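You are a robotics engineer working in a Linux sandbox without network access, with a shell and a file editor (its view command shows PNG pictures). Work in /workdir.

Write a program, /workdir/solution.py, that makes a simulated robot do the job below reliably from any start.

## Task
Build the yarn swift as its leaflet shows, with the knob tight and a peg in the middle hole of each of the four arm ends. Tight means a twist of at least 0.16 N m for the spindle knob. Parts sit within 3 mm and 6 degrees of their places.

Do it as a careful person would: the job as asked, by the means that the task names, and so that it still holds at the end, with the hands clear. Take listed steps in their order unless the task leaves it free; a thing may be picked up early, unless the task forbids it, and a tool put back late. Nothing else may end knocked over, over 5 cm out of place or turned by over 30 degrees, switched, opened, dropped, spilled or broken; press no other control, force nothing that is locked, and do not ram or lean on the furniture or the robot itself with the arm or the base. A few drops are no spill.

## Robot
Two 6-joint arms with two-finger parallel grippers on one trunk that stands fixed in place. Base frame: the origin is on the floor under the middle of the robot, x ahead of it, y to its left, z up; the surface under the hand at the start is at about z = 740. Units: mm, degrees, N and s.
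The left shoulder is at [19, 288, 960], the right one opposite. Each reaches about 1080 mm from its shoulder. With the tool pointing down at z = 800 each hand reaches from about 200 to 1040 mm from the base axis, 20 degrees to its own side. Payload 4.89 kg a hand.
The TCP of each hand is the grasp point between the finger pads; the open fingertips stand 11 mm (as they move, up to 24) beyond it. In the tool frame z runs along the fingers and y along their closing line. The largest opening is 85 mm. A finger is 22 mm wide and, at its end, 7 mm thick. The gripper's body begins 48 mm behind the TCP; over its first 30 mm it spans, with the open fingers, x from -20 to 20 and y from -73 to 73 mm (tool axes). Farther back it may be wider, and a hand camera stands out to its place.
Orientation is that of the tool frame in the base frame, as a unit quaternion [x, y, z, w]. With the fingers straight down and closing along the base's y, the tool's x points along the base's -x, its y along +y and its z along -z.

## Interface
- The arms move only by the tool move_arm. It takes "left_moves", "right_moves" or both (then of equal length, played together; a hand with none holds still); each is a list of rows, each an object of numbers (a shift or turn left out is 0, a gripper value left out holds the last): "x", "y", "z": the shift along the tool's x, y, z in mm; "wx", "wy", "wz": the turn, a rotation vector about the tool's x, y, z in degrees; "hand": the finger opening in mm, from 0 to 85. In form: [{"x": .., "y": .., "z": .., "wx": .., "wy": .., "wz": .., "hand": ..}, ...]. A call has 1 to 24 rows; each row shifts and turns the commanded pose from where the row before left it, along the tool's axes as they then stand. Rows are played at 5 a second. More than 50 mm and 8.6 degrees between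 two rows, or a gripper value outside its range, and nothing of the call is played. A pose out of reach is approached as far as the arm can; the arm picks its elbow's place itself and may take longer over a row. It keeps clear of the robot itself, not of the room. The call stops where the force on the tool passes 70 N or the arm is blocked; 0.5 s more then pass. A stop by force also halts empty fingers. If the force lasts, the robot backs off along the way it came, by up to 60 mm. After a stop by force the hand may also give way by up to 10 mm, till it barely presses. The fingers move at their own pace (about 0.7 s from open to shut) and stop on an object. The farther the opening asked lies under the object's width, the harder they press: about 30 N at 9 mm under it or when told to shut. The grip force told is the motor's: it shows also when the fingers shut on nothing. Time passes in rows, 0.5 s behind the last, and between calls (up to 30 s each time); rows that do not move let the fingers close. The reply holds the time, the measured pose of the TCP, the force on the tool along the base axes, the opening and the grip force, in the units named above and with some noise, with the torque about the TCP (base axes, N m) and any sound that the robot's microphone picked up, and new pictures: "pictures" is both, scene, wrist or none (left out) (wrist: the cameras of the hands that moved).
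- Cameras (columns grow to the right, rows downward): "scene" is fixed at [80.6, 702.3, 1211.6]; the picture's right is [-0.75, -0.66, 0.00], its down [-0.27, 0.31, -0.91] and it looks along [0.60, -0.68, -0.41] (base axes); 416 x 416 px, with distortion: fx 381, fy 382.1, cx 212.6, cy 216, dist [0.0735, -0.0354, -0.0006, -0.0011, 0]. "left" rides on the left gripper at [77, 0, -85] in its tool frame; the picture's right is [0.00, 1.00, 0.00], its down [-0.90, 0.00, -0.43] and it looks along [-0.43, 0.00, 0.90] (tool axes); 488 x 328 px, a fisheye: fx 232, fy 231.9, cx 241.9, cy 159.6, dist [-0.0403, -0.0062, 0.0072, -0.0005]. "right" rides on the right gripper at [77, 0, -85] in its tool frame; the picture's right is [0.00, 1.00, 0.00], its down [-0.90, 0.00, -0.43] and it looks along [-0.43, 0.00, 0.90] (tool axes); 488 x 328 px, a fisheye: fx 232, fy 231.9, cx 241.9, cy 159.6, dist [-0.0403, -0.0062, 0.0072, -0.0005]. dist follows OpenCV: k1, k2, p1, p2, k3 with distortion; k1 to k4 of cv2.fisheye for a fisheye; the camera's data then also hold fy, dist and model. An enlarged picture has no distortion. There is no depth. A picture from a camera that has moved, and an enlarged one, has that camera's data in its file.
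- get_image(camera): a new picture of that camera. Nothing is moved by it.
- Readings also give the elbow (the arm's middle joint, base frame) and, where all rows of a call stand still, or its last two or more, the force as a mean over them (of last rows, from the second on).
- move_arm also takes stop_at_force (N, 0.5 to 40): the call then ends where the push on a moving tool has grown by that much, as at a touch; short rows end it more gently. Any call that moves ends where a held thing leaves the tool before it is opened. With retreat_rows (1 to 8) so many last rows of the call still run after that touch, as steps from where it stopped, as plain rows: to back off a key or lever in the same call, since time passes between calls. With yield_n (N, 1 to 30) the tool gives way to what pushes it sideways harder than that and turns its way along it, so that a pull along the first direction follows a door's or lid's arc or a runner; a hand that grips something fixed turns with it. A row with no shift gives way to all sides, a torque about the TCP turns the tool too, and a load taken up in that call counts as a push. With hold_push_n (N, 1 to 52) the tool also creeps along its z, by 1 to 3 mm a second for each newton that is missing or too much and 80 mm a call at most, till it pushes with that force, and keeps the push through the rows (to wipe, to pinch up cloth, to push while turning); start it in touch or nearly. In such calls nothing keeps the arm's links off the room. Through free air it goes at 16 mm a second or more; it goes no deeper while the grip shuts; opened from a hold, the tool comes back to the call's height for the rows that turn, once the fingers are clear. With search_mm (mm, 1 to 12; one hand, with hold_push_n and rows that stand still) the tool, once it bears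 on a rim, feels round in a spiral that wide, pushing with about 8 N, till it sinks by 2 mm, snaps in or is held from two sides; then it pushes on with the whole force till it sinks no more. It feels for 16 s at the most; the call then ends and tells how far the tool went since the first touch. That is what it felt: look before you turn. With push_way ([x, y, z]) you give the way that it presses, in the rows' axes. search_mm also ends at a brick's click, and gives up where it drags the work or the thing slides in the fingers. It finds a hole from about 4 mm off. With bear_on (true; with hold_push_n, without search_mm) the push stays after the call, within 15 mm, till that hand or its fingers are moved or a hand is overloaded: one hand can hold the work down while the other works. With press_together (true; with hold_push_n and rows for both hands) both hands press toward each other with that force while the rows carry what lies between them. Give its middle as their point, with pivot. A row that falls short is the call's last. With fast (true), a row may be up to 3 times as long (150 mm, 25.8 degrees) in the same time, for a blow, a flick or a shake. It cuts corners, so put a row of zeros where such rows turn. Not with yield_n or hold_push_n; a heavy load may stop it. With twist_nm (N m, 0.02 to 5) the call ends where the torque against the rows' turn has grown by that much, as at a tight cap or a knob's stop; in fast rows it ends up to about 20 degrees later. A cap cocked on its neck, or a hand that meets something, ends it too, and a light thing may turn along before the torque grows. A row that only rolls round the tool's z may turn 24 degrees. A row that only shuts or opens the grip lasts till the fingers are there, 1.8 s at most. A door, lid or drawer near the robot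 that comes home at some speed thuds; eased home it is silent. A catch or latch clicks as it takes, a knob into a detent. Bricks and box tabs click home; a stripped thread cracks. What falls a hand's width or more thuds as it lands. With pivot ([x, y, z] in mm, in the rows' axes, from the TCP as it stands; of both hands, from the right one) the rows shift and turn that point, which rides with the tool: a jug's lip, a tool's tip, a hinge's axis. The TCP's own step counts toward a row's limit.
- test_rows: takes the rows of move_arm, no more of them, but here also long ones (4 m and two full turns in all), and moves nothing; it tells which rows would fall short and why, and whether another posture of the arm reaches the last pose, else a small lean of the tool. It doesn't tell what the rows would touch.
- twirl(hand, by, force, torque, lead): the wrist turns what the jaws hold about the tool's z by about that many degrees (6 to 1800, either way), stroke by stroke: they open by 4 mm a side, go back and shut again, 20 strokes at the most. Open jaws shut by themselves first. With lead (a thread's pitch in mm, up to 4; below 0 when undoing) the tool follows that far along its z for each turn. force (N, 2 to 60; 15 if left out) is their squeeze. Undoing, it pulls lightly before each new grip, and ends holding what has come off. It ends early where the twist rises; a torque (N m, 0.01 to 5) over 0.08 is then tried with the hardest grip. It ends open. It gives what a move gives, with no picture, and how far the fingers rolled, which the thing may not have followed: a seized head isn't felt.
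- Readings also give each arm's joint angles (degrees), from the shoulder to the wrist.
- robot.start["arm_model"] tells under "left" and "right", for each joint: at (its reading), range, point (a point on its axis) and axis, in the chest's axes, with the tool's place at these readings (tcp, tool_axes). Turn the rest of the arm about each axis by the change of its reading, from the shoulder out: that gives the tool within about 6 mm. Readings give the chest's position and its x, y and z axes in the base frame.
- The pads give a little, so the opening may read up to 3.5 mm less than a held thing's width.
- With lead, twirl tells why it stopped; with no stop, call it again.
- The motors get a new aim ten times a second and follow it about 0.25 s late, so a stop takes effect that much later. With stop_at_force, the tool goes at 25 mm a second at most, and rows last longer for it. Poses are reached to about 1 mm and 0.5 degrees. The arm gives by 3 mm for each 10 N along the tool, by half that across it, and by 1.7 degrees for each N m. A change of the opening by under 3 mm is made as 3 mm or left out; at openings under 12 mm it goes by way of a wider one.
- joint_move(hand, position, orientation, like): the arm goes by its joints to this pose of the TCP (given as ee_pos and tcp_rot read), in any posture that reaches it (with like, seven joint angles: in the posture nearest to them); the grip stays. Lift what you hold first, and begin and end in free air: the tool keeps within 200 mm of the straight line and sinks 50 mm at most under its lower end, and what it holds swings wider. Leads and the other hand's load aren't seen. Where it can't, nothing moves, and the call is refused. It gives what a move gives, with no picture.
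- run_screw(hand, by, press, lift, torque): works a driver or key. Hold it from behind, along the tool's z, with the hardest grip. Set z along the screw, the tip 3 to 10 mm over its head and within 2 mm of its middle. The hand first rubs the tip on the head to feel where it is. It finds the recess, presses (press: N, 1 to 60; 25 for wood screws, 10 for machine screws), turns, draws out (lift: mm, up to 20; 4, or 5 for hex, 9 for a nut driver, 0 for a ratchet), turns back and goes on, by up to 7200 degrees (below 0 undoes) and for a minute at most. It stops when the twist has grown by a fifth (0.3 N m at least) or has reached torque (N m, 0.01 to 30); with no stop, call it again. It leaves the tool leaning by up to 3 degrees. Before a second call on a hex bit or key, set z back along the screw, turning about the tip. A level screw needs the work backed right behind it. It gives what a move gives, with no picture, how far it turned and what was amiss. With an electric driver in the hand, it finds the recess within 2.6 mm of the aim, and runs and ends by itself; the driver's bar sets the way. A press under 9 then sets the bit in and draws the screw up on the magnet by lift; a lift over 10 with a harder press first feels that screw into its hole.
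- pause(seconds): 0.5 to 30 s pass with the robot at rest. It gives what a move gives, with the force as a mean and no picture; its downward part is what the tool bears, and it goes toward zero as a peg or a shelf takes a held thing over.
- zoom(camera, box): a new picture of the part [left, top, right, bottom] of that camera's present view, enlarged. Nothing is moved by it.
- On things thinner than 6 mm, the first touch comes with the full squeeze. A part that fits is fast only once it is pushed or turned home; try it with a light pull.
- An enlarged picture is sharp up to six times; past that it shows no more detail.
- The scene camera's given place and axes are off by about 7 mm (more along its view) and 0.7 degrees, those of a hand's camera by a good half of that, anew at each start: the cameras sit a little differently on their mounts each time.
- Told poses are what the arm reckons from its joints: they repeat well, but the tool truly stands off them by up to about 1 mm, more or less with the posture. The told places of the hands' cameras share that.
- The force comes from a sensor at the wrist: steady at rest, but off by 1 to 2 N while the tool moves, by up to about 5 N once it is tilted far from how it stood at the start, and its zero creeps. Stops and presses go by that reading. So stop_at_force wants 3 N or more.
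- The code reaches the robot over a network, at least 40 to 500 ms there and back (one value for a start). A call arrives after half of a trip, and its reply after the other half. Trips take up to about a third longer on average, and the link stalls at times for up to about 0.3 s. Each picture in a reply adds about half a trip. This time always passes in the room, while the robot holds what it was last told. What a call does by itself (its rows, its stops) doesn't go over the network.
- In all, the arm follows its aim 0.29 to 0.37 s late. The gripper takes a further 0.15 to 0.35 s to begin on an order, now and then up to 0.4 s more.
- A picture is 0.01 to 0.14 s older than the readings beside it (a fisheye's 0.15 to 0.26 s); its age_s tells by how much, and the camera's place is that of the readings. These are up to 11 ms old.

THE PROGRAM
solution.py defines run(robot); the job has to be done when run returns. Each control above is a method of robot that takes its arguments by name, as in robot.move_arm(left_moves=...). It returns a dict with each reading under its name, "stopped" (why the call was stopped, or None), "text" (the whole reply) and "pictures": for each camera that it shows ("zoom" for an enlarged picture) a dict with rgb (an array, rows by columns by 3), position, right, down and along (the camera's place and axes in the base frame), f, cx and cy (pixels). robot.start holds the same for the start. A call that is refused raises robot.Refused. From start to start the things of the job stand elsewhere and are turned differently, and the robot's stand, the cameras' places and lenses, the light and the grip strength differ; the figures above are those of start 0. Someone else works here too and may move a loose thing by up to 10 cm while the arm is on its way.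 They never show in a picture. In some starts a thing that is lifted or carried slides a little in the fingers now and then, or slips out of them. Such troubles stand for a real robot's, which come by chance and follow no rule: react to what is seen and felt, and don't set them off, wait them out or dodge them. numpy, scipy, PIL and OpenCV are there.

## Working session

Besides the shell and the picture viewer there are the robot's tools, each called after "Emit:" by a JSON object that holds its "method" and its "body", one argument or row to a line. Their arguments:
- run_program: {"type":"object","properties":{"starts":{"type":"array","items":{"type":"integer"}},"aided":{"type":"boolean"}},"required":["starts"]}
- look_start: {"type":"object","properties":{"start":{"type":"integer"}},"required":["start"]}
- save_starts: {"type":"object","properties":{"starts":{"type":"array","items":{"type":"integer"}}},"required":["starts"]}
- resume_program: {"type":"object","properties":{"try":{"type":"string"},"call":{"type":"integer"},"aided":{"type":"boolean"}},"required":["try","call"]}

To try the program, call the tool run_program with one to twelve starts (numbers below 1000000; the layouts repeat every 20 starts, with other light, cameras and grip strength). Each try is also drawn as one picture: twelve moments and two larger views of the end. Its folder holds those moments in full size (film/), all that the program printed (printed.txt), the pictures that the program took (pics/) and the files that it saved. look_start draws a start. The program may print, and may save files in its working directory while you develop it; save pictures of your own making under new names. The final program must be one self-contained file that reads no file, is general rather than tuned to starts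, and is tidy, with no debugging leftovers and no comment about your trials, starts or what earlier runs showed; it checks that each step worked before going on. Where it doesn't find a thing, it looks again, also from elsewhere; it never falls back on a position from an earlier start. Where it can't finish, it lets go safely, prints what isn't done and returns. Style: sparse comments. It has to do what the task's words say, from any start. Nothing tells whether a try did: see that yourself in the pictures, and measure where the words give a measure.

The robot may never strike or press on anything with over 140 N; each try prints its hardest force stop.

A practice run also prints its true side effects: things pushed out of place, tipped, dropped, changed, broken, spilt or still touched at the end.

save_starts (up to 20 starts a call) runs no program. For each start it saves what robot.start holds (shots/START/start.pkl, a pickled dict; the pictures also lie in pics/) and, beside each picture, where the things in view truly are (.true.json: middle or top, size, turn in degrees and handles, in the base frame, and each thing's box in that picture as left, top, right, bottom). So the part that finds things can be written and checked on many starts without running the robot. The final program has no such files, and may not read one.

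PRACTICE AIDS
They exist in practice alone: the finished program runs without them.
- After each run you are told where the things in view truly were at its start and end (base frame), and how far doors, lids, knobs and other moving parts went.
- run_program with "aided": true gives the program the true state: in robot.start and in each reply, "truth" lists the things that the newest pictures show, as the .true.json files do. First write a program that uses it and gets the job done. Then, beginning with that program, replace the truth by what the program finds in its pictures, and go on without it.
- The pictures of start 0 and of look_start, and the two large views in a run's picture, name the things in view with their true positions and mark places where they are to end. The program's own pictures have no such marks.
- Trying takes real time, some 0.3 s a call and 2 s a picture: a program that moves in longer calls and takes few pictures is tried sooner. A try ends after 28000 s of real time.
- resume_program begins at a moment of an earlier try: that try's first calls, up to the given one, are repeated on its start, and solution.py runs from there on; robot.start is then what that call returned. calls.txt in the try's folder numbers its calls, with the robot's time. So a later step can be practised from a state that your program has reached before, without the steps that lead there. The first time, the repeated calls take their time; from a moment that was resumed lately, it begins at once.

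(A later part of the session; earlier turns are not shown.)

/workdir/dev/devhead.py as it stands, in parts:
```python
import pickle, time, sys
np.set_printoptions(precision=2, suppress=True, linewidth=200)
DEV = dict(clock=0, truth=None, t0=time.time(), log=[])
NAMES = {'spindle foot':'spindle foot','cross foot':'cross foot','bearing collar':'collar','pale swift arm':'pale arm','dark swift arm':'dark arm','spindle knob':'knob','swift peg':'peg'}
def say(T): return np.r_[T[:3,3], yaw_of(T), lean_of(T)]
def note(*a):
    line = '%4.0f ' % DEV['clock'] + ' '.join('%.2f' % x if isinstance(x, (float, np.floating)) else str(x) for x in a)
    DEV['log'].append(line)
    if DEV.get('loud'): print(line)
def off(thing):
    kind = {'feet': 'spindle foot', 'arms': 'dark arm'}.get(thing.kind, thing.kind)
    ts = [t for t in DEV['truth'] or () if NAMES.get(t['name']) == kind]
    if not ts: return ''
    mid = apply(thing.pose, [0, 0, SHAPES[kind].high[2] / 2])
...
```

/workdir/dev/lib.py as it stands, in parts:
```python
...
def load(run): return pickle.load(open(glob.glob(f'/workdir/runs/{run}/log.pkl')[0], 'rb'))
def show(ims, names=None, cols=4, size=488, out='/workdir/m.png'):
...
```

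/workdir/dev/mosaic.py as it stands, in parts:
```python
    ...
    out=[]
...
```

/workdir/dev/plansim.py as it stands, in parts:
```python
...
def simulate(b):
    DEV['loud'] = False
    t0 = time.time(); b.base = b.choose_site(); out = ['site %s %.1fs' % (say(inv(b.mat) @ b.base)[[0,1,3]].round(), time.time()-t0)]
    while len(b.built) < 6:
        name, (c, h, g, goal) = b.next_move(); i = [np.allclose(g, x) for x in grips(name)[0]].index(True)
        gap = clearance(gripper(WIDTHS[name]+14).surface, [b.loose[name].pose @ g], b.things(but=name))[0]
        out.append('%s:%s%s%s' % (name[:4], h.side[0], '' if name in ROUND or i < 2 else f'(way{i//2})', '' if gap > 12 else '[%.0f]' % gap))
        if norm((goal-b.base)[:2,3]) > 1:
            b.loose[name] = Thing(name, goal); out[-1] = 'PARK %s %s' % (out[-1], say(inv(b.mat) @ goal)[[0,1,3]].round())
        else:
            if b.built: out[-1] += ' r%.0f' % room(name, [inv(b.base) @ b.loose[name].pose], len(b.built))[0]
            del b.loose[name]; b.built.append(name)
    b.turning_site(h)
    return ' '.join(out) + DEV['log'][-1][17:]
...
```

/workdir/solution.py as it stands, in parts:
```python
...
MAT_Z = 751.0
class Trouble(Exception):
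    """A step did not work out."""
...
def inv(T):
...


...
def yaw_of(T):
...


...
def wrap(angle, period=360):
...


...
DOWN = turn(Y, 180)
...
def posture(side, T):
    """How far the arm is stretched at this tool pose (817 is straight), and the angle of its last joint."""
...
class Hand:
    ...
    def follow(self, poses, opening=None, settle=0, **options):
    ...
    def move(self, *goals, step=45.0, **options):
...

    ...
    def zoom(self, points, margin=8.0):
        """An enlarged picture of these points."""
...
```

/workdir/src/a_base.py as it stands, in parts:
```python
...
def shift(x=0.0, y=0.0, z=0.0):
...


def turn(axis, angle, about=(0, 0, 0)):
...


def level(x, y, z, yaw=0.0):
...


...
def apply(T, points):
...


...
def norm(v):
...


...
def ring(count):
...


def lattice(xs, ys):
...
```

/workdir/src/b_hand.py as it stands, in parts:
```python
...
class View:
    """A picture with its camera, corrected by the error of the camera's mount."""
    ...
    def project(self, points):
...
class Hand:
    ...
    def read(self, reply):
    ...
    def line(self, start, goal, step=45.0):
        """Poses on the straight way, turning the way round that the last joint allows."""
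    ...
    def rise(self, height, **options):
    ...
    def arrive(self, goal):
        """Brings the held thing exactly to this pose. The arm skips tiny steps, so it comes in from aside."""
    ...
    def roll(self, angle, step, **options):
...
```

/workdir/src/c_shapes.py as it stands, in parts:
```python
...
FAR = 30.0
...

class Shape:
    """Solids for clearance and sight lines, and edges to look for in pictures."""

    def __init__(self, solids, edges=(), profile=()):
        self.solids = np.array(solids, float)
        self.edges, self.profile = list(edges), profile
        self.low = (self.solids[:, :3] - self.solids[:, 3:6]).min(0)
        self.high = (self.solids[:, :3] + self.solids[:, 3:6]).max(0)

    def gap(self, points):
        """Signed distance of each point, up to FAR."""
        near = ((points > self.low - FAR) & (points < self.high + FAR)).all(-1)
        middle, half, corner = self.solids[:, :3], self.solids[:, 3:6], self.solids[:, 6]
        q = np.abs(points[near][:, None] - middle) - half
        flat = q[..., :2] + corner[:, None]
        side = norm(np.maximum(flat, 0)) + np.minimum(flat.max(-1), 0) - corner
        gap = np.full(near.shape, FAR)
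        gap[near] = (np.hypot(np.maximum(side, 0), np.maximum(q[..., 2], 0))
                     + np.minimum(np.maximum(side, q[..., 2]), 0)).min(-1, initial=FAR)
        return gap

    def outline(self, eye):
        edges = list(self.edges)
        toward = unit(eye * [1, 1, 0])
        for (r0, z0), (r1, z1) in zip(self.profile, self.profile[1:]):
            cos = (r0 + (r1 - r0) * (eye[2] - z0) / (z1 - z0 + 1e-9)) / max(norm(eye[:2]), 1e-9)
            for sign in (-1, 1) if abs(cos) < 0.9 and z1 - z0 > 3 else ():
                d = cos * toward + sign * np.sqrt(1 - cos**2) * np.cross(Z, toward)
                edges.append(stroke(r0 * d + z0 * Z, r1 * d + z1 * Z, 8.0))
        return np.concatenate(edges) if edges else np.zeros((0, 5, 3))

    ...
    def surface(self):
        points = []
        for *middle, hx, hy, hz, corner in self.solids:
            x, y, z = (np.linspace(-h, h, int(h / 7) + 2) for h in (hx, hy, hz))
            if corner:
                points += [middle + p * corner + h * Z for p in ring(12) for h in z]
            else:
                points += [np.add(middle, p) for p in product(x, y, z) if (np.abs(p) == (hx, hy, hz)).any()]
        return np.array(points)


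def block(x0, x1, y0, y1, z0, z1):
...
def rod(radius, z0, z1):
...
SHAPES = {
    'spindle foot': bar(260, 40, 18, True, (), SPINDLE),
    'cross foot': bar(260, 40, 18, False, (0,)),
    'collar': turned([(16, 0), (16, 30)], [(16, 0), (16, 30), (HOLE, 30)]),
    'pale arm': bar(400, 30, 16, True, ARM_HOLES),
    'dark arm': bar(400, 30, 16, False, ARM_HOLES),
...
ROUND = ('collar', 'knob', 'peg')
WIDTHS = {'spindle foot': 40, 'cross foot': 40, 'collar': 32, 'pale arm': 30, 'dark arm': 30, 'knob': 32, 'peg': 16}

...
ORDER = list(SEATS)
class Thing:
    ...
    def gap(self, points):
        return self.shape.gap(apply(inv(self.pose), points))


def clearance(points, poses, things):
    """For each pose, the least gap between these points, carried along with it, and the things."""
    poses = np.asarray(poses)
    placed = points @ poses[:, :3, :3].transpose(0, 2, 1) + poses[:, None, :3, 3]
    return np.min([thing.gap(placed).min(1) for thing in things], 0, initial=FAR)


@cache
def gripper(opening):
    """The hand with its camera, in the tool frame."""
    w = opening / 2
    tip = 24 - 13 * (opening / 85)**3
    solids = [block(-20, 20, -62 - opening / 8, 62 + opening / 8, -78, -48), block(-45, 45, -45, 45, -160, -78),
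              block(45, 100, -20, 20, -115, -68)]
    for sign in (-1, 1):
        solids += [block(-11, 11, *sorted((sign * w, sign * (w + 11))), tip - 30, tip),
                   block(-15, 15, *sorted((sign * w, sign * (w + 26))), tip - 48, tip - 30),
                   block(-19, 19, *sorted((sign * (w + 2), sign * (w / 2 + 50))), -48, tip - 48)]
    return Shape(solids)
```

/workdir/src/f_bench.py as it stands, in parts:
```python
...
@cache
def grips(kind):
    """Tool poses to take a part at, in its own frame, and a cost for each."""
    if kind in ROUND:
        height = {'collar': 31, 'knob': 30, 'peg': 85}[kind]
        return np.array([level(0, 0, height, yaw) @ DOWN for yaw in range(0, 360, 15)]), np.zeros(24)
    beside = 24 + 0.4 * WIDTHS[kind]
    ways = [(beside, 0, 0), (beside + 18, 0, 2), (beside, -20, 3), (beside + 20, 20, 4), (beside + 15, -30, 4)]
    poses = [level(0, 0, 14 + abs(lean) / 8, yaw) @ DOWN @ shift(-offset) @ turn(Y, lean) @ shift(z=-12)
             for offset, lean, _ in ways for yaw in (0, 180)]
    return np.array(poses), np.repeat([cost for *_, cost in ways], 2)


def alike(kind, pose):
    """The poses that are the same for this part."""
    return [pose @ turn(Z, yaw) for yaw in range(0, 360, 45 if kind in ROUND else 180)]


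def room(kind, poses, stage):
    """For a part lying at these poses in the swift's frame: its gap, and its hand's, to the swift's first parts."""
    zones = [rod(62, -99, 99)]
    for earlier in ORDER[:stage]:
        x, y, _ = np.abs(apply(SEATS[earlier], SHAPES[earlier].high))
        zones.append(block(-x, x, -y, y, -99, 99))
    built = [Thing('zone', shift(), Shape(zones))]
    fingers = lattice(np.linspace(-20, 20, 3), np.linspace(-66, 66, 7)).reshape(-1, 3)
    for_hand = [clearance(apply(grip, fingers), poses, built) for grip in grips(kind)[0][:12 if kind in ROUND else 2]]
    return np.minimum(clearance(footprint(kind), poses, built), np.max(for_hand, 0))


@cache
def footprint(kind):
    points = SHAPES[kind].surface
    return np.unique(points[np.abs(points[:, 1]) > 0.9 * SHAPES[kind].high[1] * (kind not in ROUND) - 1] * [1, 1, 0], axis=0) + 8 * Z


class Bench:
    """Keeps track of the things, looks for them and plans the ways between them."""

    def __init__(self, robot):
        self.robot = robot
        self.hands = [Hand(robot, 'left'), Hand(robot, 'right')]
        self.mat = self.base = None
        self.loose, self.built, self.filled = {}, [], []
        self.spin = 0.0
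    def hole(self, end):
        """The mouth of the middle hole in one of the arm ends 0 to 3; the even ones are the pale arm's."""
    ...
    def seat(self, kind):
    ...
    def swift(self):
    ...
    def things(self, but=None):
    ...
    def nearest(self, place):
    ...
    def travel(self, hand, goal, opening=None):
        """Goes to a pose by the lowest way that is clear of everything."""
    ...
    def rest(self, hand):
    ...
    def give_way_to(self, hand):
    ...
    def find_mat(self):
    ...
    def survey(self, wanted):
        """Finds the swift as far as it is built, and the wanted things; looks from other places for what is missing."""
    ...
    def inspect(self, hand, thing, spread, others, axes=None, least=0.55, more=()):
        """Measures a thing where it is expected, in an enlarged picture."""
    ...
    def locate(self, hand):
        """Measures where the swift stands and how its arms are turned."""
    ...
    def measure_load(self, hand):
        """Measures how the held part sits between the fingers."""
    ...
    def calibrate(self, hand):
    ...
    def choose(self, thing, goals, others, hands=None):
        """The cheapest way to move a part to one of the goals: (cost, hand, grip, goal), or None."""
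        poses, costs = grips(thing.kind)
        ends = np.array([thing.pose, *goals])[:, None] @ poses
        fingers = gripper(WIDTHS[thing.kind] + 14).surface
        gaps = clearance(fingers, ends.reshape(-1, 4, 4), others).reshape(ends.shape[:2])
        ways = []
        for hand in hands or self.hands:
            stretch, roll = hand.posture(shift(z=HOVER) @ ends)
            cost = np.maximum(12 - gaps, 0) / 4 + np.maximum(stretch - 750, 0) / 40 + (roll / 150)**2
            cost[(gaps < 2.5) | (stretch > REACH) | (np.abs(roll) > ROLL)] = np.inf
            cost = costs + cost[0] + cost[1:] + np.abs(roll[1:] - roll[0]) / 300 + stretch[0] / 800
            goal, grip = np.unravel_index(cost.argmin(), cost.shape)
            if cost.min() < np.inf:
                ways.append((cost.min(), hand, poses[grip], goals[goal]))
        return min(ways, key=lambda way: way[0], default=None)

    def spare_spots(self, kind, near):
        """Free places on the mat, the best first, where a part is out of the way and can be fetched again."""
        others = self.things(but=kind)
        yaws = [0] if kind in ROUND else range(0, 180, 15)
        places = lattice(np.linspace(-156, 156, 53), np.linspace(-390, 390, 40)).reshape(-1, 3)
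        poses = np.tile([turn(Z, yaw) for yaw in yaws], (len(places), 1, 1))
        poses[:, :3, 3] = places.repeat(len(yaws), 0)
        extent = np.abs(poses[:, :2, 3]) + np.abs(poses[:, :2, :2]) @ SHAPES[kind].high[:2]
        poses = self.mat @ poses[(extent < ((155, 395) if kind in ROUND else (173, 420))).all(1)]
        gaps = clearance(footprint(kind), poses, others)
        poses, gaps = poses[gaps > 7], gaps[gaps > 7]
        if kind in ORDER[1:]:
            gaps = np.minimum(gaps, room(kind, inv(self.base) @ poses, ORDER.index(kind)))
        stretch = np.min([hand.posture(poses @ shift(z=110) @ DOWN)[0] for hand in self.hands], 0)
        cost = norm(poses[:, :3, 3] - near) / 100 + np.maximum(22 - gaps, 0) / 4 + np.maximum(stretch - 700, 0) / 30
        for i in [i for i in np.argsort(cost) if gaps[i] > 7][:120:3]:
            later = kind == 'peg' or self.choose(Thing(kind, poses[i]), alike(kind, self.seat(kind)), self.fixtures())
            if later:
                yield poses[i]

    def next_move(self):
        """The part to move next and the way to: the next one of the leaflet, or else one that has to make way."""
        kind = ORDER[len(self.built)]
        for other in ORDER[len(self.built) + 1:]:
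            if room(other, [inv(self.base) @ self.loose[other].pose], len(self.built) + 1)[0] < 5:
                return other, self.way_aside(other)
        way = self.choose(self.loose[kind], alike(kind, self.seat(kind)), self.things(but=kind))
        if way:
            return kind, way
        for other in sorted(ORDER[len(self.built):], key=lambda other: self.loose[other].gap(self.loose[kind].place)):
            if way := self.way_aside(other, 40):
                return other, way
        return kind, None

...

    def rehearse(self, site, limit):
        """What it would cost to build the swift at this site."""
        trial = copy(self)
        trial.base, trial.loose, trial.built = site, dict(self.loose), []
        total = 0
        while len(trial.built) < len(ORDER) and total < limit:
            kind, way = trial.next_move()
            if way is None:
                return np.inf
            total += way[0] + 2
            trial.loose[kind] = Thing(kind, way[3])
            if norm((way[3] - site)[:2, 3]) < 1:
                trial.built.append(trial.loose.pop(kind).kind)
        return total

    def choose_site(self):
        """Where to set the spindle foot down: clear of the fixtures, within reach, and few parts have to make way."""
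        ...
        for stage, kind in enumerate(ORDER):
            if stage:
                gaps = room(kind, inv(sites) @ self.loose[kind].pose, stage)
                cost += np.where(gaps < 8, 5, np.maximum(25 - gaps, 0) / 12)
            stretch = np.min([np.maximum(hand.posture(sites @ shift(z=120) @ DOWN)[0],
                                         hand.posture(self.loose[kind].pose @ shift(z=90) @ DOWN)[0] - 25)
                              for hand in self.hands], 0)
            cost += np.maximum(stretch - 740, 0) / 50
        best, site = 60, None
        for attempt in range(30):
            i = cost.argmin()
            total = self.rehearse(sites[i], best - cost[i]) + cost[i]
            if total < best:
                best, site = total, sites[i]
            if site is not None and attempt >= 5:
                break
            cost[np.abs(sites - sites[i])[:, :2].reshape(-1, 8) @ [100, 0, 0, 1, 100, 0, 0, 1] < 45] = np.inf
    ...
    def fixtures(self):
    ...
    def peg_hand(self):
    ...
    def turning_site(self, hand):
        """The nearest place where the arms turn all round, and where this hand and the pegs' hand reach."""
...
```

```bash
cd /workdir; python3 - <<'E'
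s=open('src/c_shapes.py').read()
i=s.index("    def gap(self, points):\n        \"\"\"Signed"); j=s.index("    def outline")
s=s[:i]+'''    def gap(self, x, y, z):
        """Signed distance of each point, up to FAR."""
        (x0, y0, z0), (x1, y1, z1) = self.low - FAR, self.high + FAR
        near = (x > x0) & (x < x1) & (y > y0) & (y < y1) & (z > z0) & (z < z1)
        x, y, z, least = x[near], y[near], z[near], FAR
        for mx, my, mz, hx, hy, hz, corner in self.solids:
            side = corner_gap(np.abs(x - mx) - hx + corner, np.abs(y - my) - hy + corner) - corner
            least = np.minimum(least, corner_gap(side, np.abs(z - mz) - hz))
        gap = np.full(near.shape, FAR)
        gap[near] = least
        return gap

'''+s[j:]
s=s.replace('''class Shape:''','''def corner_gap(a, b):
    return np.sqrt(np.maximum(a, 0)**2 + np.maximum(b, 0)**2) + np.minimum(np.maximum(a, b), 0)


class Shape:''')
s=s.replace("return self.shape.gap(apply(inv(self.pose), points))","return self.shape.gap(*np.moveaxis(apply(inv(self.pose), points), -1, 0))")
i=s.index("    poses = np.asarray(poses)\n"); j=s.index("@cache\ndef gripper")
s=s[:i]+'''    poses, gaps = np.reshape(poses, (-1, 4, 4)), np.full(np.shape(poses)[:-2], FAR)
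    columns, radius = np.c_[points, np.ones(len(points))].T, norm(points).max()
    for thing in things:
        local = inv(thing.pose) @ poses
        near = norm(local[:, :3, 3] - np.clip(local[:, :3, 3], thing.shape.low, thing.shape.high)) < radius + FAR
        found = thing.shape.gap(*(local[near, axis] @ columns for axis in range(3))).min(1)
        gaps.flat[near] = np.minimum(gaps.flat[near], found)
    return gaps


'''+s[j:]
s=s.replace("WIDTHS = {'spindle foot': 40,","WIDTHS = {'spindle foot': 8,")
open('src/c_shapes.py','w').write(s)

s=open('src/f_bench.py').read()
i=s.index("@cache\ndef grips"); j=s.index("def alike")
s=s[:i]+'''@cache
def grips(kind):
    """Tool poses to take a part at, in its own frame, and a cost for each. Bars are taken beside their hole."""
    if kind in ROUND:
        ways = [({'collar': 19, 'knob': 18, 'peg': 73}[kind], yaw, 0, 0) for yaw in range(0, 360, 15)]
    elif kind == 'spindle foot':
        ways = [(39, yaw, 0, lean) for lean in (0, -25, 25) for yaw in range(0, 360, 30)]
    else:
        ways = [(14 + abs(lean) / 8, yaw, more, lean) for more, lean in ((0, 0), (18, 0), (0, -20), (20, 20)) for yaw in (0, 180)]
    beside = 0 if kind in (*ROUND, 'spindle foot') else 24 + 0.4 * WIDTHS[kind]
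    poses = [level(0, 0, height, yaw) @ DOWN @ shift(-beside - more) @ turn(Y, lean) @ shift(z=-12) for height, yaw, more, lean in ways]
    return np.array(poses), np.array([more / 10 + abs(lean) / 8 for *_, more, lean in ways])


'''+s[j:]
i=s.index("@cache\ndef footprint"); j=s.index("class Bench")
s=s[:i]+'''def footprint(kind):
    x, y, _ = SHAPES[kind].high
    if kind in ROUND:
        return ring(12) * x + 8 * Z
    return lattice(np.linspace(-x, x, int(x / 7)), (-y, y)).reshape(-1, 3) + 8 * Z


'''+s[j:]
s=s.replace("gaps = clearance(fingers, ends.reshape(-1, 4, 4), others).reshape(ends.shape[:2])","gaps = clearance(fingers, ends, others)")
s=s.replace("grips(kind)[0][:12 if kind in ROUND else 2]]","grips(kind)[0][:12:2 if kind in ROUND else 1][:6 if kind in ROUND else 2]]")
s=s.replace("cost = norm(poses[:, :3, 3] - near) / 100 + np.maximum(22 - gaps, 0) / 4 + np.maximum(stretch - 700, 0) / 30",
"cost = norm(poses[:, :3, 3] - near) / 150 + np.maximum(24 - gaps, 0) / 4 + np.maximum(stretch - 700, 0) / 30")
s=s.replace("[:120:3]:","[:60:4]:")
i=s.index("        way = self.choose(self.loose[kind], alike"); j=s.index("    def rehearse")
s=s[:i]+'''        goals, others = alike(kind, self.seat(kind)), self.things(but=kind)
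        if way := self.choose(self.loose[kind], goals, others):
            return kind, way
        for other in ORDER[len(self.built) + 1:]:
            if self.choose(self.loose[kind], goals, [thing for thing in others if thing.kind != other]):
                return other, self.way_aside(other)
        return kind, self.way_aside(kind)

    def way_aside(self, kind):
        thing = self.loose[kind]
        for spot in self.spare_spots(kind, thing.place):
            if not np.allclose(np.abs(inv(spot) @ thing.pose)[:2], np.eye(4)[:2], atol=[0.1, 0.1, 1, 12]):
                if way := self.choose(thing, alike(kind, spot), self.things(but=kind)):
                    return way
        return None

'''+s[j:]
s=s.replace("best, site = 60, None","best, site = 50, None")
open('src/f_bench.py','w').write(s)
s=open('dev/plansim.py').read()
s=s.replace("'' if name in ROUND or i < 2 else f'(way{i//2})'","'' if not grips(name)[1][i] else f'(way{i})'")
open('dev/plansim.py','w').write(s)
E
timeout -s INT 200 python3 -u dev/plansim.py 2>&1 | tail -40
```

```text
0 site [ 45. 120. 135.] 0.8s PARK cros:l [ 54. 270. 135.] spin:l cros:l r26 coll:l r22 pale:l r23 dark:l r24 knob:l r30 [-15.  60.   0.] 28.03 720.23
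1 site [  5. 130. 125.] 0.8s spin:r(way21) cros:l r9 coll:l r18 pale:l r9 dark:l r30 knob:l r30 [-30.  40.   0.] 30.00 718.49
2 site [ 20. 100.  30.] 0.8s spin:l cros:l r30 coll:l r13 pale:l r19 dark:l r13 knob:l r30 [-30. -20.   0.] 30.00 719.77
3 site [ 15.  60. 135.] 0.8s PARK dark:l [ -72. -210.  -75.] spin:r cros:l r30 coll:l r30 pale:l r29 dark:r r17 knob:r r30 [-15.  60.   0.] 28.00 665.39
4 site [ 10.  50. 135.] 0.7s spin:l(way14) PARK dark:r [ -72. -210.  -75.] cros:l r30 coll:l r30 pale:l r26 dark:l r9 knob:l r30 [-30. -30.   0.] 30.00 718.80
5 site [-10.   0.  30.] 0.6s PARK dark:l [ 144. -190.  -90.] spin:l cros:l r30 coll:l r30 pale:l r26 dark:l[7] r30 knob:r r30 [-15.  -5.   0.] 28.00 717.61
6 site [-30.  90. 110.] 0.8s PARK pale:l [-132. -210.  -90.] spin:l cros:l r30 coll:l r25 pale:r[10] r30 dark:l r28 knob:r r30 [-30.  75.   0.] 30.00 720.52
7 site [ 40. 100. 135.] 0.7s spin:l cros:l r10 coll:l r30 pale:l r22 dark:l r8 knob:l r30 [-30. -40.   0.] 30.00 730.72
8 site [ 40. 130. 135.] 0.7s spin:l cros:l r30 coll:l r26 pale:l r27 dark:l r27 knob:l r30 [-30. -40.   0.] 30.00 731.25
9 site [-10.   0.  30.] 0.8s PARK dark:r(way6) [  -6. -230. -135.] spin:l cros:l r30 coll:l r30 pale:l r27 dark:r(way6)[10] r20 knob:l r27 [-30. -45.   0.] 27.45 735.87
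10 site [ 10. 100. 120.] 0.8s spin:r cros:l r10 coll:l r30 pale:l r9 dark:r r14 knob:r r30 [-15. 100.   0.] 28.03 702.24
11 !! no room for the swift on the mat
12 site [ 15. 120. 125.] 0.7s spin:l cros:l r9 coll:l r28 pale:l r17 dark:l r25 knob:l r30 [-30.  10.   0.] 30.00 718.71
13 site [-10. -30.  30.] 0.9s PARK dark:r [ 144. -210.   90.] spin:l cros:l r30 coll:l r30 pale:r r29 dark:r[7] r30 knob:r r26 [-15. -30.   0.] 28.03 546.42
14 site [ 20. -10. 140.] 0.7s spin:l(way14) PARK dark:l [ -72. -210.  -75.] cros:l r30 coll:l r30 pale:l r27 dark:l r8 knob:l r30 [-30. -40.   0.] 30.00 735.29
15 site [  0.  10. 125.] 0.8s PARK dark:l [150. 190. -90.] spin:l cros:l r30 coll:l r30 pale:l r29 dark:l[3] r18 knob:l r30 [-30. -40.   0.] 30.00 741.53
16 site [ 20. 100.  30.] 0.8s spin:l cros:l r15 coll:l r30 pale:l r17 dark:l r12 knob:l[5] r30 [-15.  75.   0.] 28.03 716.54
17 site [ 20. 140. 130.] 0.6s spin:r cros:l r30 coll:l r30 pale:l r28 dark:l r30 knob:r r30 [-15. 120.   0.] 28.00 719.40
18 site [  0. -60.  35.] 1.1s PARK dark:l [-42. 210. -75.] spin:l cros:l r30 coll:l r30 pale:l r28 dark:l r11 knob:l[3] r30 [-15. -40.   0.] 28.03 672.64
19 site [ -0. 100.  90.] 0.7s spin:l cros:l r30 coll:l r26 pale:l r13 dark:r r30 knob:r r30 [-15. 100.   0.] 28.03 702.11
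```

```bash
cd /workdir; cat > /tmp/v.py <<'E'
exec(open('/workdir/dev/lib.py').read())
ims=[]
for s,side in ((5,'left'),(15,'left'),(2,'right'),(7,'right'),(18,'right'),(9,'left'),(4,'right'),(8,'left')):
    st=pickle.load(open(f'shots/{s}/start.pkl','rb'))
    class F: start=st
    h=Hand(F,side); v=View(st['pictures']['scene'])
    g=gripper(85); c=v.project(apply(h.pose,[0,0,-70])); r=int(125*v.picture['f']/norm(h.pose[:3,3]-v.eye))
    x0,y0=int(c[0])-r,int(c[1])-r; k=488/(2*r)
    M=np.array([[k,0,-x0*k],[0,k,-y0*k]]); im=cv2.warpAffine(v.rgb,M,(488,488),flags=cv2.INTER_CUBIC); im=255*(np.clip(im,0,255)/255)**.55; im=im.astype(np.uint8).copy()
    for mx,my,mz,hx,hy,hz,_ in g.solids[:3]:
        P=np.array([[mx+a*hx,my+b*hy,mz+c_*hz] for a in(-1,1) for b in(-1,1) for c_ in(-1,1)]); uv=((v.project(apply(h.pose,P))-[x0,y0])*k).astype(int)
        for i in range(8):
            for j in (1,2,4):
                if i&j==0: cv2.line(im,tuple(map(int,uv[i])),tuple(map(int,uv[i|j])),(0,255,0),1)
    ims.append(im)
show(ims)
E
python3 /tmp/v.py
```

```text
(no output)
```

View /workdir/m.png

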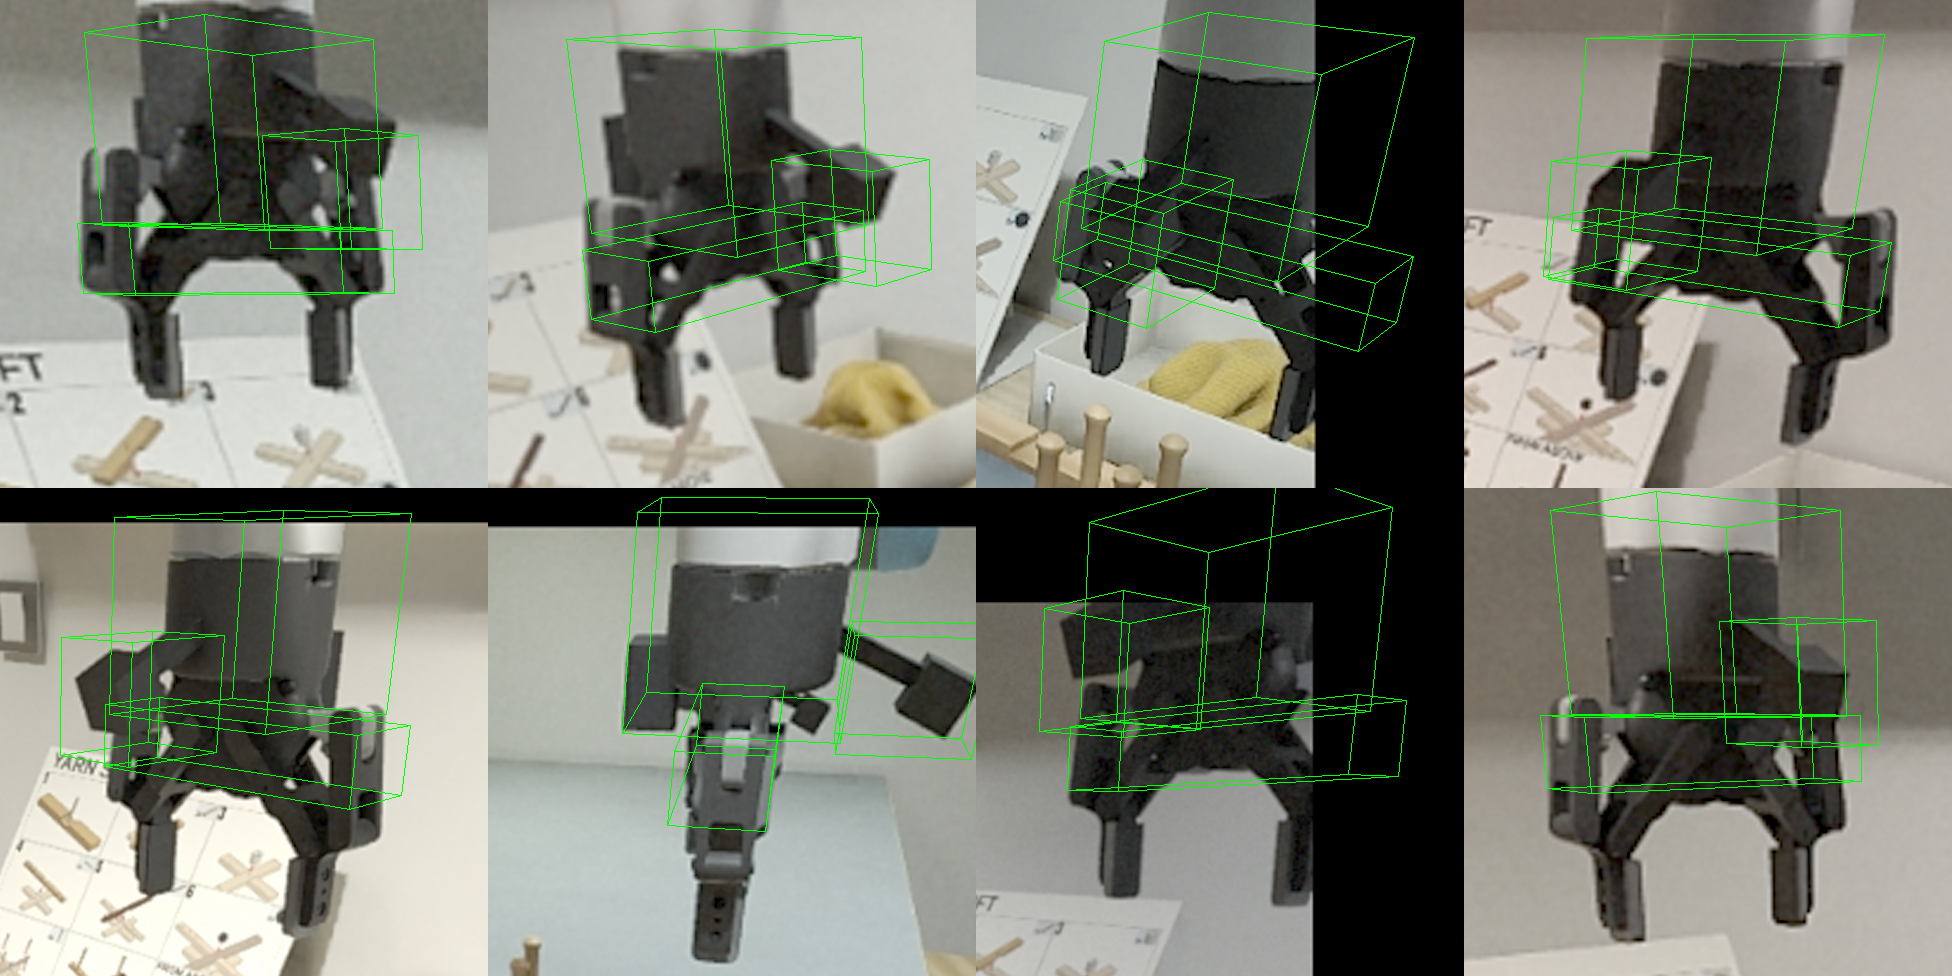

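```bash
cd /workdir; python3 - <<'E'
s=open('src/c_shapes.py').read()
s=s.replace("""    solids = [block(-20, 20, -62 - opening / 8, 62 + opening / 8, -78, -48), block(-45, 45, -45, 45, -160, -78),
              block(45, 100, -20, 20, -115, -68)]""","""    solids = [block(-20, 20, -62 - opening / 8, 62 + opening / 8, -100, -48), rod(40, -160, -86),
              block(-57, 102, -19, 19, -120, -74)]""")
s=s.replace("for p in ring(12) for h in z]","for p in ring(12 if corner < 20 else 20) for h in z]")
open('src/c_shapes.py','w').write(s)
s=open('src/f_bench.py').read()
i=s.index("@cache\ndef grips"); j=s.index("def alike")
s=s[:i]+'''@cache
def grips(kind):
    """Tool poses to take a part at, in its own frame, and a cost for each. Bars are taken beside their hole."""
    heights = {'spindle foot': 39, 'collar': 19, 'knob': 18, 'peg': 73}
    if kind in heights:
        beside, ways = 0, list(product([0], [0] if kind == 'peg' else (0, -22, 22), range(0, 360, 15)))
    else:
        beside, ways = 24 + 0.4 * WIDTHS[kind], [(*way, yaw) for way in ((0, 0), (18, 0), (0, -20), (20, 20)) for yaw in (0, 180)]
    poses = [level(0, 0, heights.get(kind, 14 + abs(lean) / 8), yaw) @ DOWN @ shift(-beside - more) @ turn(Y, lean) @ shift(z=-12)
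             for more, lean, yaw in ways]
    return np.array(poses), np.array([more / 10 + abs(lean) / 8 for more, lean, _ in ways])


'''+s[j:]
s=s.replace("grips(kind)[0][:12:2 if kind in ROUND else 1][:6 if kind in ROUND else 2]]","grips(kind)[0][slice(0, 12, 2) if kind in ROUND else slice(2)]]")
s=s.replace("np.linspace(-390, 390, 40)","np.linspace(-390, 390, 53)").replace("else (173, 420))","else (173, 442))")
s=s.replace("range(0, 360, 45 if kind in ROUND else 180)","range(0, 360, 90 if kind in ROUND else 180)")
open('src/f_bench.py','w').write(s)
E
timeout -s INT 200 python3 -u dev/plansim.py 2>&1 | tail -40
```

```text
0 site [ 20. -10.  45.] 1.1s PARK dark:l [-156. -225.  -90.] spin:l cros:l r30 coll:l r30 pale:r r30 dark:l r9 knob:r r25 [-15. -10.   0.] 28.03 667.61
1 site [ -5.   0. 120.] 0.9s PARK dark:r [-156. -225.  -90.] spin:r cros:l r30 coll:l r30 pale:l r29 dark:r r15 knob:r r28 [-15.   0.   0.] 28.00 716.34
2 site [ 20. 100.  30.] 0.9s spin:l cros:l r30 coll:l r13 pale:l r19 dark:l r13 knob:l r30 [-30. -20.   0.] 30.00 719.77
3 site [  0.   0. 125.] 1.0s PARK dark:l [-156. -240.  -90.] spin:r cros:l r30 coll:l r30 pale:l r29 dark:r r23 knob:r r28 [-15.   0.   0.] 28.00 620.90
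4 site [ -5. -30. 125.] 1.0s PARK dark:l [-156. -240.  -90.] spin:l(way27) cros:l r30 coll:l r30 pale:l r25 dark:l r18 knob:r r29 [-25. -40.   0.] 30.00 720.47
5 site [  0. -50. 120.] 1.0s PARK dark:l [-150. -225.  -90.] spin:l cros:l r30 coll:l r30 pale:l r30 dark:r r12 knob:r r26 [-15. -40.   0.] 28.00 688.98
6 site [-30.  90. 110.] 1.0s PARK pale:l [-144. -195.  -90.] spin:l cros:l r30 coll:l r25 pale:r r26 dark:l r28 knob:r r30 [-30.  75.   0.] 30.00 720.52
7 site [ 40. 100. 135.] 0.8s spin:l cros:l r10 coll:l r30 pale:l r22 dark:l r8 knob:l r30 [-30. -40.   0.] 30.00 730.72
8 site [ 40. 130. 135.] 0.8s spin:l cros:l r30 coll:l r26 pale:l r27 dark:l r27 knob:l r30 [-30. -40.   0.] 30.00 731.25
9 site [-10.   0. 120.] 1.0s PARK dark:l [-156. -225.  -90.] spin:l cros:l r30 coll:l r30 pale:l r27 dark:l r11 knob:l r27 [-30. -45.   0.] 27.45 735.87
10 site [ 10. 100. 120.] 1.0s spin:r cros:l r10 coll:l r30 pale:l r9 dark:r r14 knob:r r30 [-15. 100.   0.] 28.03 702.24
11 site [  0. -70. 125.] 1.2s PARK dark:l [-156. -240.  -90.] spin:l cros:l r30 coll:l r30 pale:l r30 dark:r r23 knob:r[6] r30 [-15. -40.   0.] 28.00 680.64
12 site [ 15. 120. 125.] 0.9s spin:l cros:l r9 coll:l r28 pale:l r17 dark:l r25 knob:l r30 [-30.  10.   0.] 30.00 718.71
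13 site [ -0.   0. 125.] 1.1s PARK dark:l [-156. -240.  -90.] spin:l cros:l r30 coll:l r30 pale:l r29 dark:r r23 knob:r r30 [-15.   0.   0.] 28.03 561.89
14 site [-10. -40. 120.] 0.9s PARK dark:l [-156. -225.  -90.] spin:l(way28) cros:l r30 coll:l r30 pale:l r27 dark:l r9 knob:r r27 [-30. -40.   0.] 30.00 740.16
15 site [  0.  10. 125.] 0.9s PARK dark:l [-156. -240.  -90.] spin:l cros:l r30 coll:l r30 pale:l r29 dark:l r24 knob:l r30 [-30. -40.   0.] 30.00 741.53
16 site [ 20. 100.  30.] 1.0s spin:l cros:l r15 coll:l r30 pale:l r17 dark:l r12 knob:r[10] r30 [-15.  75.   0.] 28.03 716.54
17 site [ 20. 140. 130.] 0.8s spin:r cros:l r30 coll:l r30 pale:l r28 dark:l r30 knob:r r30 [-15. 120.   0.] 28.00 719.40
18 site [  0.   0. 125.] 1.1s PARK dark:r [-156. -240.  -90.] spin:l cros:l r30 coll:l r30 pale:l r28 dark:r r23 knob:r[8] r30 [-15.   0.   0.] 28.03 704.04
19 site [ -0. 100.  90.] 0.8s spin:l cros:l r30 coll:l r26 pale:l r13 dark:r r30 knob:r r30 [-15. 100.   0.] 28.03 702.11
```

```bash
cd /workdir; cat > src/g_job.py <<'E'


# ---------------------------------------------------------------- the job

TIP = 78
TIGHT = 0.22


class Job(Bench):
    def __init__(self, robot):
        super().__init__(robot)
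        self.calibrated, self.tight = [], False

    def parts(self):
        """Names of the parts that should be lying on the mat."""
        held = [hand.held.kind for hand in self.hands if hand.held]
        return [kind for kind in ORDER if kind not in self.built + held]

    # ------------------------------------------------------------ handling

    def pick(self, name, hand, grip):
        thing, others = self.loose[name], self.things(but=name)
        width = WIDTHS[thing.kind]
        self.give_way_to(hand)
        self.travel(hand, shift(z=HOVER) @ thing.pose @ grip, width + 14)
        for height, spread in ((35, 8), (0, 3)):
            thing = self.inspect(hand, thing, (spread, spread, 0, 0, 0, 0 if thing.kind in ROUND else spread / 3), others)
            if not hand.move(shift(z=height) @ thing.pose @ grip, settle=2 * bool(height), stop_at_force=4):
                raise Trouble(f'the hand touched something on its way down to the {thing.kind}')
        hand.grip(max(width - 12, 0))
        note('gripped', name, hand.side, hand.width, hand.force)  #dev
        if abs(hand.width + 1 - width) > 4:
            raise Trouble(f'the fingers did not close on the {thing.kind}')
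        hand.held = self.loose.pop(name).at(inv(hand.pose) @ thing.pose)
        hand.rise(20, step=10)

    def release(self, hand):
        kind, hand.held = hand.held.kind, None
        hand.grip(WIDTHS[kind] + 14)
        hand.rise(HOVER - 10, step=25, settle=2)

    def put(self, hand, goal):
        """Lays the held part on the mat."""
        self.travel(hand, shift(z=20) @ goal @ inv(hand.held.pose))
        self.measure_load(hand)
        tool = goal @ inv(hand.held.pose)
        if hand.move(shift(z=8) @ tool, stop_at_force=4):
            hand.move(shift(z=-4) @ tool, step=2, stop_at_force=3)
        load = hand.load
        note('put', load.kind, say(inv(goal) @ load.pose), hand.force)  #dev
        if load.place[2] > MAT_Z + 4:
            raise Trouble(f'something is in the way of the {load.kind}')
        self.release(hand)
        spread = (6, 6, 0, 0, 0, 0 if load.kind in ROUND else 2)
        self.loose[load.kind] = self.inspect(hand, load.at(level(*load.place[:2], MAT_Z, yaw_of(load.pose))), spread, self.things())

    def lower(self, hand, height):
        """Slides the held part down the spindle to this height, feeling for the hole or the notch where it catches."""
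        for _ in range(4):
            hand.rise(height - 3 - hand.load.place[2], step=2, stop_at_force=3)
            short = hand.load.place[2] - height
            note('lower', hand.held.kind, short, hand.force, bool(hand.stopped))  #dev
            if short < 3.5:
                return True
            if short < 12 and hand.held.kind in ('cross foot', 'dark arm'):
                hand.follow([turn(Z, angle, hand.load.place) @ hand.aim for angle in (1, 2, 1, 0, -1, -2, -1, 0)], hold_push_n=3)
            else:
                hand.follow([hand.aim] * 2, hold_push_n=3, search_mm=2)
            note('felt', hand.load.place[2] - height, hand.force)  #dev
        return False

    def stack(self, hand, goal):
        """Sets the held part on the spindle."""
        kind = hand.held.kind
        facing = inv(self.seat(kind)) @ goal
        above = TIP - SEATS[kind][2, 3]
        self.travel(hand, shift(z=above + 14) @ goal @ inv(hand.held.pose))
        for _ in range(3):
            self.locate(hand)
            self.measure_load(hand)
            goal = self.seat(kind) @ facing
            fingers = gripper(WIDTHS[kind] + 14).surface
            if clearance(fingers, [goal @ inv(hand.held.pose)], self.swift())[0] < 1.5:
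                raise Trouble(f'the {kind} has slid too far in the fingers')
            hand.arrive(shift(z=above + 3) @ goal)
            if self.lower(hand, goal[2, 3] + (6 if kind == 'knob' else 0)):
                break
            hand.rise(self.base[2, 3] + TIP + 14 - hand.load.place[2], step=10, settle=2)
        else:
            raise Trouble(f'the {kind} would not go on the spindle')
        self.release(hand)
        self.built.append(kind)
        if kind != 'knob':
            seated = self.inspect(hand, Thing(kind, goal), (3, 3, 10, 0, 0, 0 if kind in ROUND else 3), self.swift()[:-1] + self.fixtures())
            if norm(seated.place - goal[:3, 3]) > 3:
                raise Trouble(f'the {kind} is not seated')

    # ------------------------------------------------------------ steps

    def get_ready(self):
        if self.mat is None:
            self.find_mat()
        if len(self.calibrated) < 2:
            self.survey(['stand', 'pale arm'])
        for hand in self.hands:
            if hand not in self.calibrated:
                self.calibrate(hand)
                self.calibrated.append(hand)
        self.survey(['stand'] + self.parts())
        for i, (x, y) in enumerate(product((-30, 30), repeat=2)):
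            self.loose[f'peg {i}'] = Thing('peg', self.loose['stand'].pose @ shift(x, y, 2))

    def build(self):
        if not self.built:
            self.base = self.choose_site()
        while len(self.built) < len(ORDER):
            kind, way = self.next_move()
            if way is None:
                raise Trouble(f'no way to move the {kind}')
            _, hand, grip, goal = way
            self.pick(kind, hand, grip)
            if norm((goal - self.base)[:2, 3]) > 1:
                self.put(hand, goal)
            elif self.built:
                self.stack(hand, goal)
            else:
                self.put(hand, goal)
                self.base = self.loose.pop(kind).pose
                self.built.append(kind)

    def take_knob(self, hand):
        """Grips the knob with the wrist wound back."""
        tools = np.array([level(*self.base[:2, 3], self.base[2, 3] + 96, yaw) @ DOWN for yaw in range(0, 360, 2)])
        tool = tools[np.argmin(np.abs(hand.posture(tools)[1] - hand.sign * (ROLL - 3)))]
        if norm((hand.pose - tool)[:3, 3]) > 10:
            self.travel(hand, shift(z=40) @ tool, 46)
            if not hand.move(tool, stop_at_force=4):
                raise Trouble('the hand touched something on its way down to the knob')
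        else:
            hand.grip(42)
            hand.roll(hand.sign * (hand.posture(hand.aim)[1] - hand.posture(tool)[1]), 23)
            hand.move(shift(3, 3, 3) @ tool, tool)
        zero = hand.twist
        hand.grip(20)
        if abs(hand.width - 31) > 4:
            raise Trouble('the fingers did not close on the knob')
        return zero

    def stroke(self, hand):
        """Turns the knob by nearly a turn, or till it resists; tells the twist on it."""
        zero = self.take_knob(hand)
        hand.rise(-1.2)
        for _ in range(2):
            if not hand.roll(ROLL - 12, 13, twist_nm=0.1) or hand.twist - zero > 0.1:
                break
        note('stroke', hand.twist - zero, hand.force, hand.width, hand.stopped)  #dev
        for step in range(8):
            if not 0.08 < hand.twist - zero < TIGHT or abs(hand.posture(hand.aim)[1]) > ROLL:
                break
            if step == 4:
                hand.rise(-3)
            hand.roll(5, 2.5)
            note('  twist', hand.twist - zero, hand.force)  #dev
        return hand.twist - zero

    def tighten(self):
        """Runs the knob on, slides the swift by it to where the arms can turn, and makes it tight."""
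        hand = min(self.hands, key=lambda hand: hand.posture(self.base @ shift(z=130) @ DOWN)[0] + norm((hand.pose - self.base)[:3, 3]) / 4)
        self.give_way_to(hand)
        self.travel(hand, level(*self.base[:2, 3], MAT_Z + 165) @ DOWN, 46)
        self.locate(hand)
        for count in range(12):
            twist = self.stroke(hand)
            if count == 1 or twist >= TIGHT:
                way = (self.turning_site(hand) - self.base[:3, 3]) * [1, 1, 0]
                if norm(way) > 8:
                    self.base = shift(*way) @ self.base
                    if not hand.move(shift(*way) @ hand.aim, stop_at_force=12):
                        raise Trouble('the swift caught on something')
            if twist >= TIGHT:
                break
        hand.grip(46)
        hand.rise(HOVER, step=25)
        self.survey([])
        knob = self.inspect(self.nearest(self.base[:3, 3]), Thing('knob', self.seat('knob')), (2, 2, 8, 0, 0, 0), self.swift()[:-1], least=0.4)
        if twist < TIGHT:
            raise Trouble('the knob did not get tight')
        self.tight = True

    def carry_round(self, hand, angle):
        """Turns the arms by the peg that the hand holds."""
        count = int(abs(angle) / 6) + 1
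        hub, start = self.base[:3, 3], hand.aim
        self.spin = wrap(self.spin + angle)
        if not hand.follow([turn(Z, angle * k / count, hub) @ start for k in range(1, count + 1)], stop_at_force=10):
            raise Trouble('the arms do not turn freely')

    def set_peg(self):
        """Sets a peg in the arm end nearest to the hand, and turns the next end there."""
        hand = self.peg_hand()
        heading = lambda end: yaw_of(self.hole(end))
        front = yaw_of(self.mat) - 110
        end = min(set(range(4)) - set(self.filled), key=lambda end: abs(wrap(heading(end) - front)))
        goals = [level(*self.hole(end)[:3, 3], 0) @ shift(z=-14)]
        ways = [(way, name) for name in self.loose if name.startswith('peg')
                for way in [self.choose(self.loose[name], alike('peg', goals[0]), self.things(but=name), [hand])] if way]
        if not ways:
            raise Trouble('no way to a peg')
        (_, hand, grip, goal), name = min(ways, key=lambda way: way[0][0])
        self.pick(name, hand, grip)
        tool = level(*self.hole(end)[:3, 3], yaw_of(self.mat) + 45) @ DOWN
        self.travel(hand, shift(z=85 + 16) @ tool)
        self.push_peg(hand, end)
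        hand.held = None
        self.filled.append(end)
        if len(self.filled) < 4:
            self.carry_round(hand, wrap(front - 90 - heading(end)))
        else:
            self.carry_round(hand, wrap(-self.spin + 60, 180) - 60 if False else min((-self.spin + 180 * k for k in range(-2, 3)), key=lambda a: abs(wrap(heading(end) - front) + a + 45)))
        hand.grip(34)
        hand.rise(HOVER - 10, step=25, settle=2)
        self.inspect(hand, Thing('peg', self.hole(end) @ shift(z=-14)), (5, 5, 10, 4, 4, 0), self.swift()[:-1])

    def find_hole(self, hand, end):
        arm = Thing('dark arm' if end % 2 else 'pale arm', self.hole(end) @ shift(-145, 0, -16))
        view = hand.zoom(apply(self.hole(end), lattice((-50, 60), (-20, 20)).reshape(-1, 3)))
        arm, share = fit(arm, [view], (4, 14, 3, 1, 2, 3), self.swift(), self.hole(end))
        note('hole', say(inv(self.hole(end)) @ arm.pose @ shift(145, 0, 16)), share, off(arm))  #dev
        if share < 0.55:
            raise Trouble('the arm is not where it should be')
        return arm.pose @ shift(145, 0, 16)

    def push_peg(self, hand, end):
        """The arm tips under the least push, so the peg is leaned along with it before it is pushed home."""
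        for _ in range(3):
            mouth = self.find_hole(hand, end)
            self.spin = wrap(self.spin + wrap(yaw_of(mouth) - yaw_of(self.hole(end))))
            self.measure_load(hand)
            upright = level(*mouth[:3, 3], yaw_of(hand.load.pose))
            hand.arrive(shift(z=3) @ upright)
            hand.rise(-24, step=1.5, stop_at_force=3)
            note('peg touch', hand.load.place - mouth[:3, 3], hand.force, bool(hand.stopped))  #dev
            hand.move(turn(mouth[:3, 1], 5.5, hand.load.place + 2 * Z) @ hand.aim, step=2)
            axis = hand.load.pose[:3, 2]
            hand.move(shift(*-20 * axis) @ hand.aim, step=1.5, stop_at_force=11)
            depth = mouth[2, 3] - hand.load.place[2]
            note('peg push', depth, hand.force, bool(hand.stopped))  #dev
            if depth > 26:
                hand.move(shift(z=-14) @ upright @ inv(hand.held.pose), step=2)
                note('peg level', hand.force)  #dev
                return
            hand.move(shift(z=-10) @ upright @ inv(hand.held.pose), step=3)
            hand.rise(26, step=5, settle=3)
        raise Trouble('a peg would not go into its hole')

    def set_pegs(self):
        while len(self.filled) < 4:
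            self.set_peg()

    def recover(self):
        """After a mishap: hands up, a new look at everything, and a held part back on the mat."""
        for hand in self.hands:
            if hand.pose[2, 3] < MAT_Z + 160:
                if not hand.held:
                    hand.grip(min(max(hand.width + 10, 22), 85))
                hand.rise(MAT_Z + 170 - hand.pose[2, 3], step=15)
        if len(self.calibrated) < 2:
            return
        self.survey(self.parts())
        for hand in self.hands:
            if hand.held:
                self.lay_aside(hand)

    def lay_aside(self, hand):
        kind = hand.held.kind
        fingers = gripper(WIDTHS[kind] + 14).surface
        for spot in self.spare_spots(kind, hand.load.place):
            for goal in sorted(alike(kind, spot), key=lambda goal: abs(hand.posture(goal @ inv(hand.held.pose))[1])):
                tool = goal @ inv(hand.held.pose)
                if hand.posture(shift(z=HOVER) @ tool)[0] < REACH and clearance(fingers, [tool], self.things())[0] > 4:
                    self.give_way_to(hand)
                    return self.put(hand, goal)
        raise Trouble(f'no free place for the {kind}')

    def work(self):
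        steps = [self.get_ready, self.build, self.tighten, self.set_pegs]
        upset = False
        for _ in range(TRIES):
            try:
                if upset:
                    self.recover()
                while steps:
                    steps[0]()
                    steps.pop(0)
                break
            except Trouble as trouble:
                print('Trouble:', trouble)
                note('TROUBLE', trouble)  #dev
                upset = True
        for hand in self.hands:
            self.rest(hand)
        return steps


TRIES = 5


def run(robot):
    left = Job(robot).work()
    print('Not done: ' + ', '.join(step.__name__ for step in left) if left else 'The swift is built.')
E
cat > dev/devtail.py <<'E'


_fit, _run = fit, run
FITS, PICS = [], []
def fit(thing, views, spread, others=(), axes=None):
    out = _fit(thing, views, spread, others, axes)
    pack = lambda t: (t.kind, t.pose, None if t.kind != 'hand' else [k for k in range(87) if gripper(k) is t.shape][0])
    FITS.append(dict(clock=DEV['clock'], thing=pack(thing), spread=spread, others=[pack(t) for t in others], axes=axes, out=out[0].pose, share=out[1],
                     views=[(v.picture['n'], v.pose, [pack(t) for t in v.blinds]) for v in views], truth=DEV['truth']))
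    return out
class Tap:
    def __init__(s, robot): s.r, s.Refused = robot, robot.Refused; s.start = s.see(robot.start)
    def see(s, r):
        DEV['clock'] = r.get('clock') or DEV['clock']
        if r.get('truth'): DEV['truth'] = r['truth']
        for p in (r.get('pictures') or {}).values():
            p['n'] = len(PICS); PICS.append({**p, 'clock': DEV['clock'], 'rgb': cv2.imencode('.png', p['rgb'])[1]})
        for l in r['text'].split('\n'):
            if any(w in l for w in ('thud', 'crack', 'click', 'short', 'limit', 'felt', 'search')): note('   TEXT', l[:200])
        return r
    def __getattr__(s, name): return lambda **k: s.see(getattr(s.r, name)(**k))
def run(robot):
    import traceback
    try:
        _run(Tap(robot))
    except Exception:
        DEV['log'].append(traceback.format_exc()); print(traceback.format_exc()[-600:])
    finally:
        print('clock %.0f real %.0f' % (DEV['clock'], time.time() - DEV['t0']))
        open('notes.txt', 'w').write('\n'.join(DEV['log']) + '\n')
        pickle.dump(dict(fits=FITS, pics=PICS), open('log.pkl', 'wb'))
E
cat > dev/build.sh <<'E'
cd /workdir
if [ "$1" = final ]; then cat src/[a-g]_*.py | grep -v '#dev$' > solution.py
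else cat src/[a-g]_*.py dev/devhead.py dev/devtail.py > solution.py; fi
python3 -m py_compile solution.py && wc -l solution.py
E
sh dev/build.sh; python3 -m pyflakes solution.py 2>&1 | head
```

```text
1276 solution.py
python3.13: No module named pyflakes
```

```bash
cd /workdir; wc -l src/*
```

```text
   84 src/a_base.py
  153 src/b_hand.py
  174 src/c_shapes.py
   88 src/d_fit.py
   67 src/e_find.py
  353 src/f_bench.py
  310 src/g_job.py
 1229 total
```

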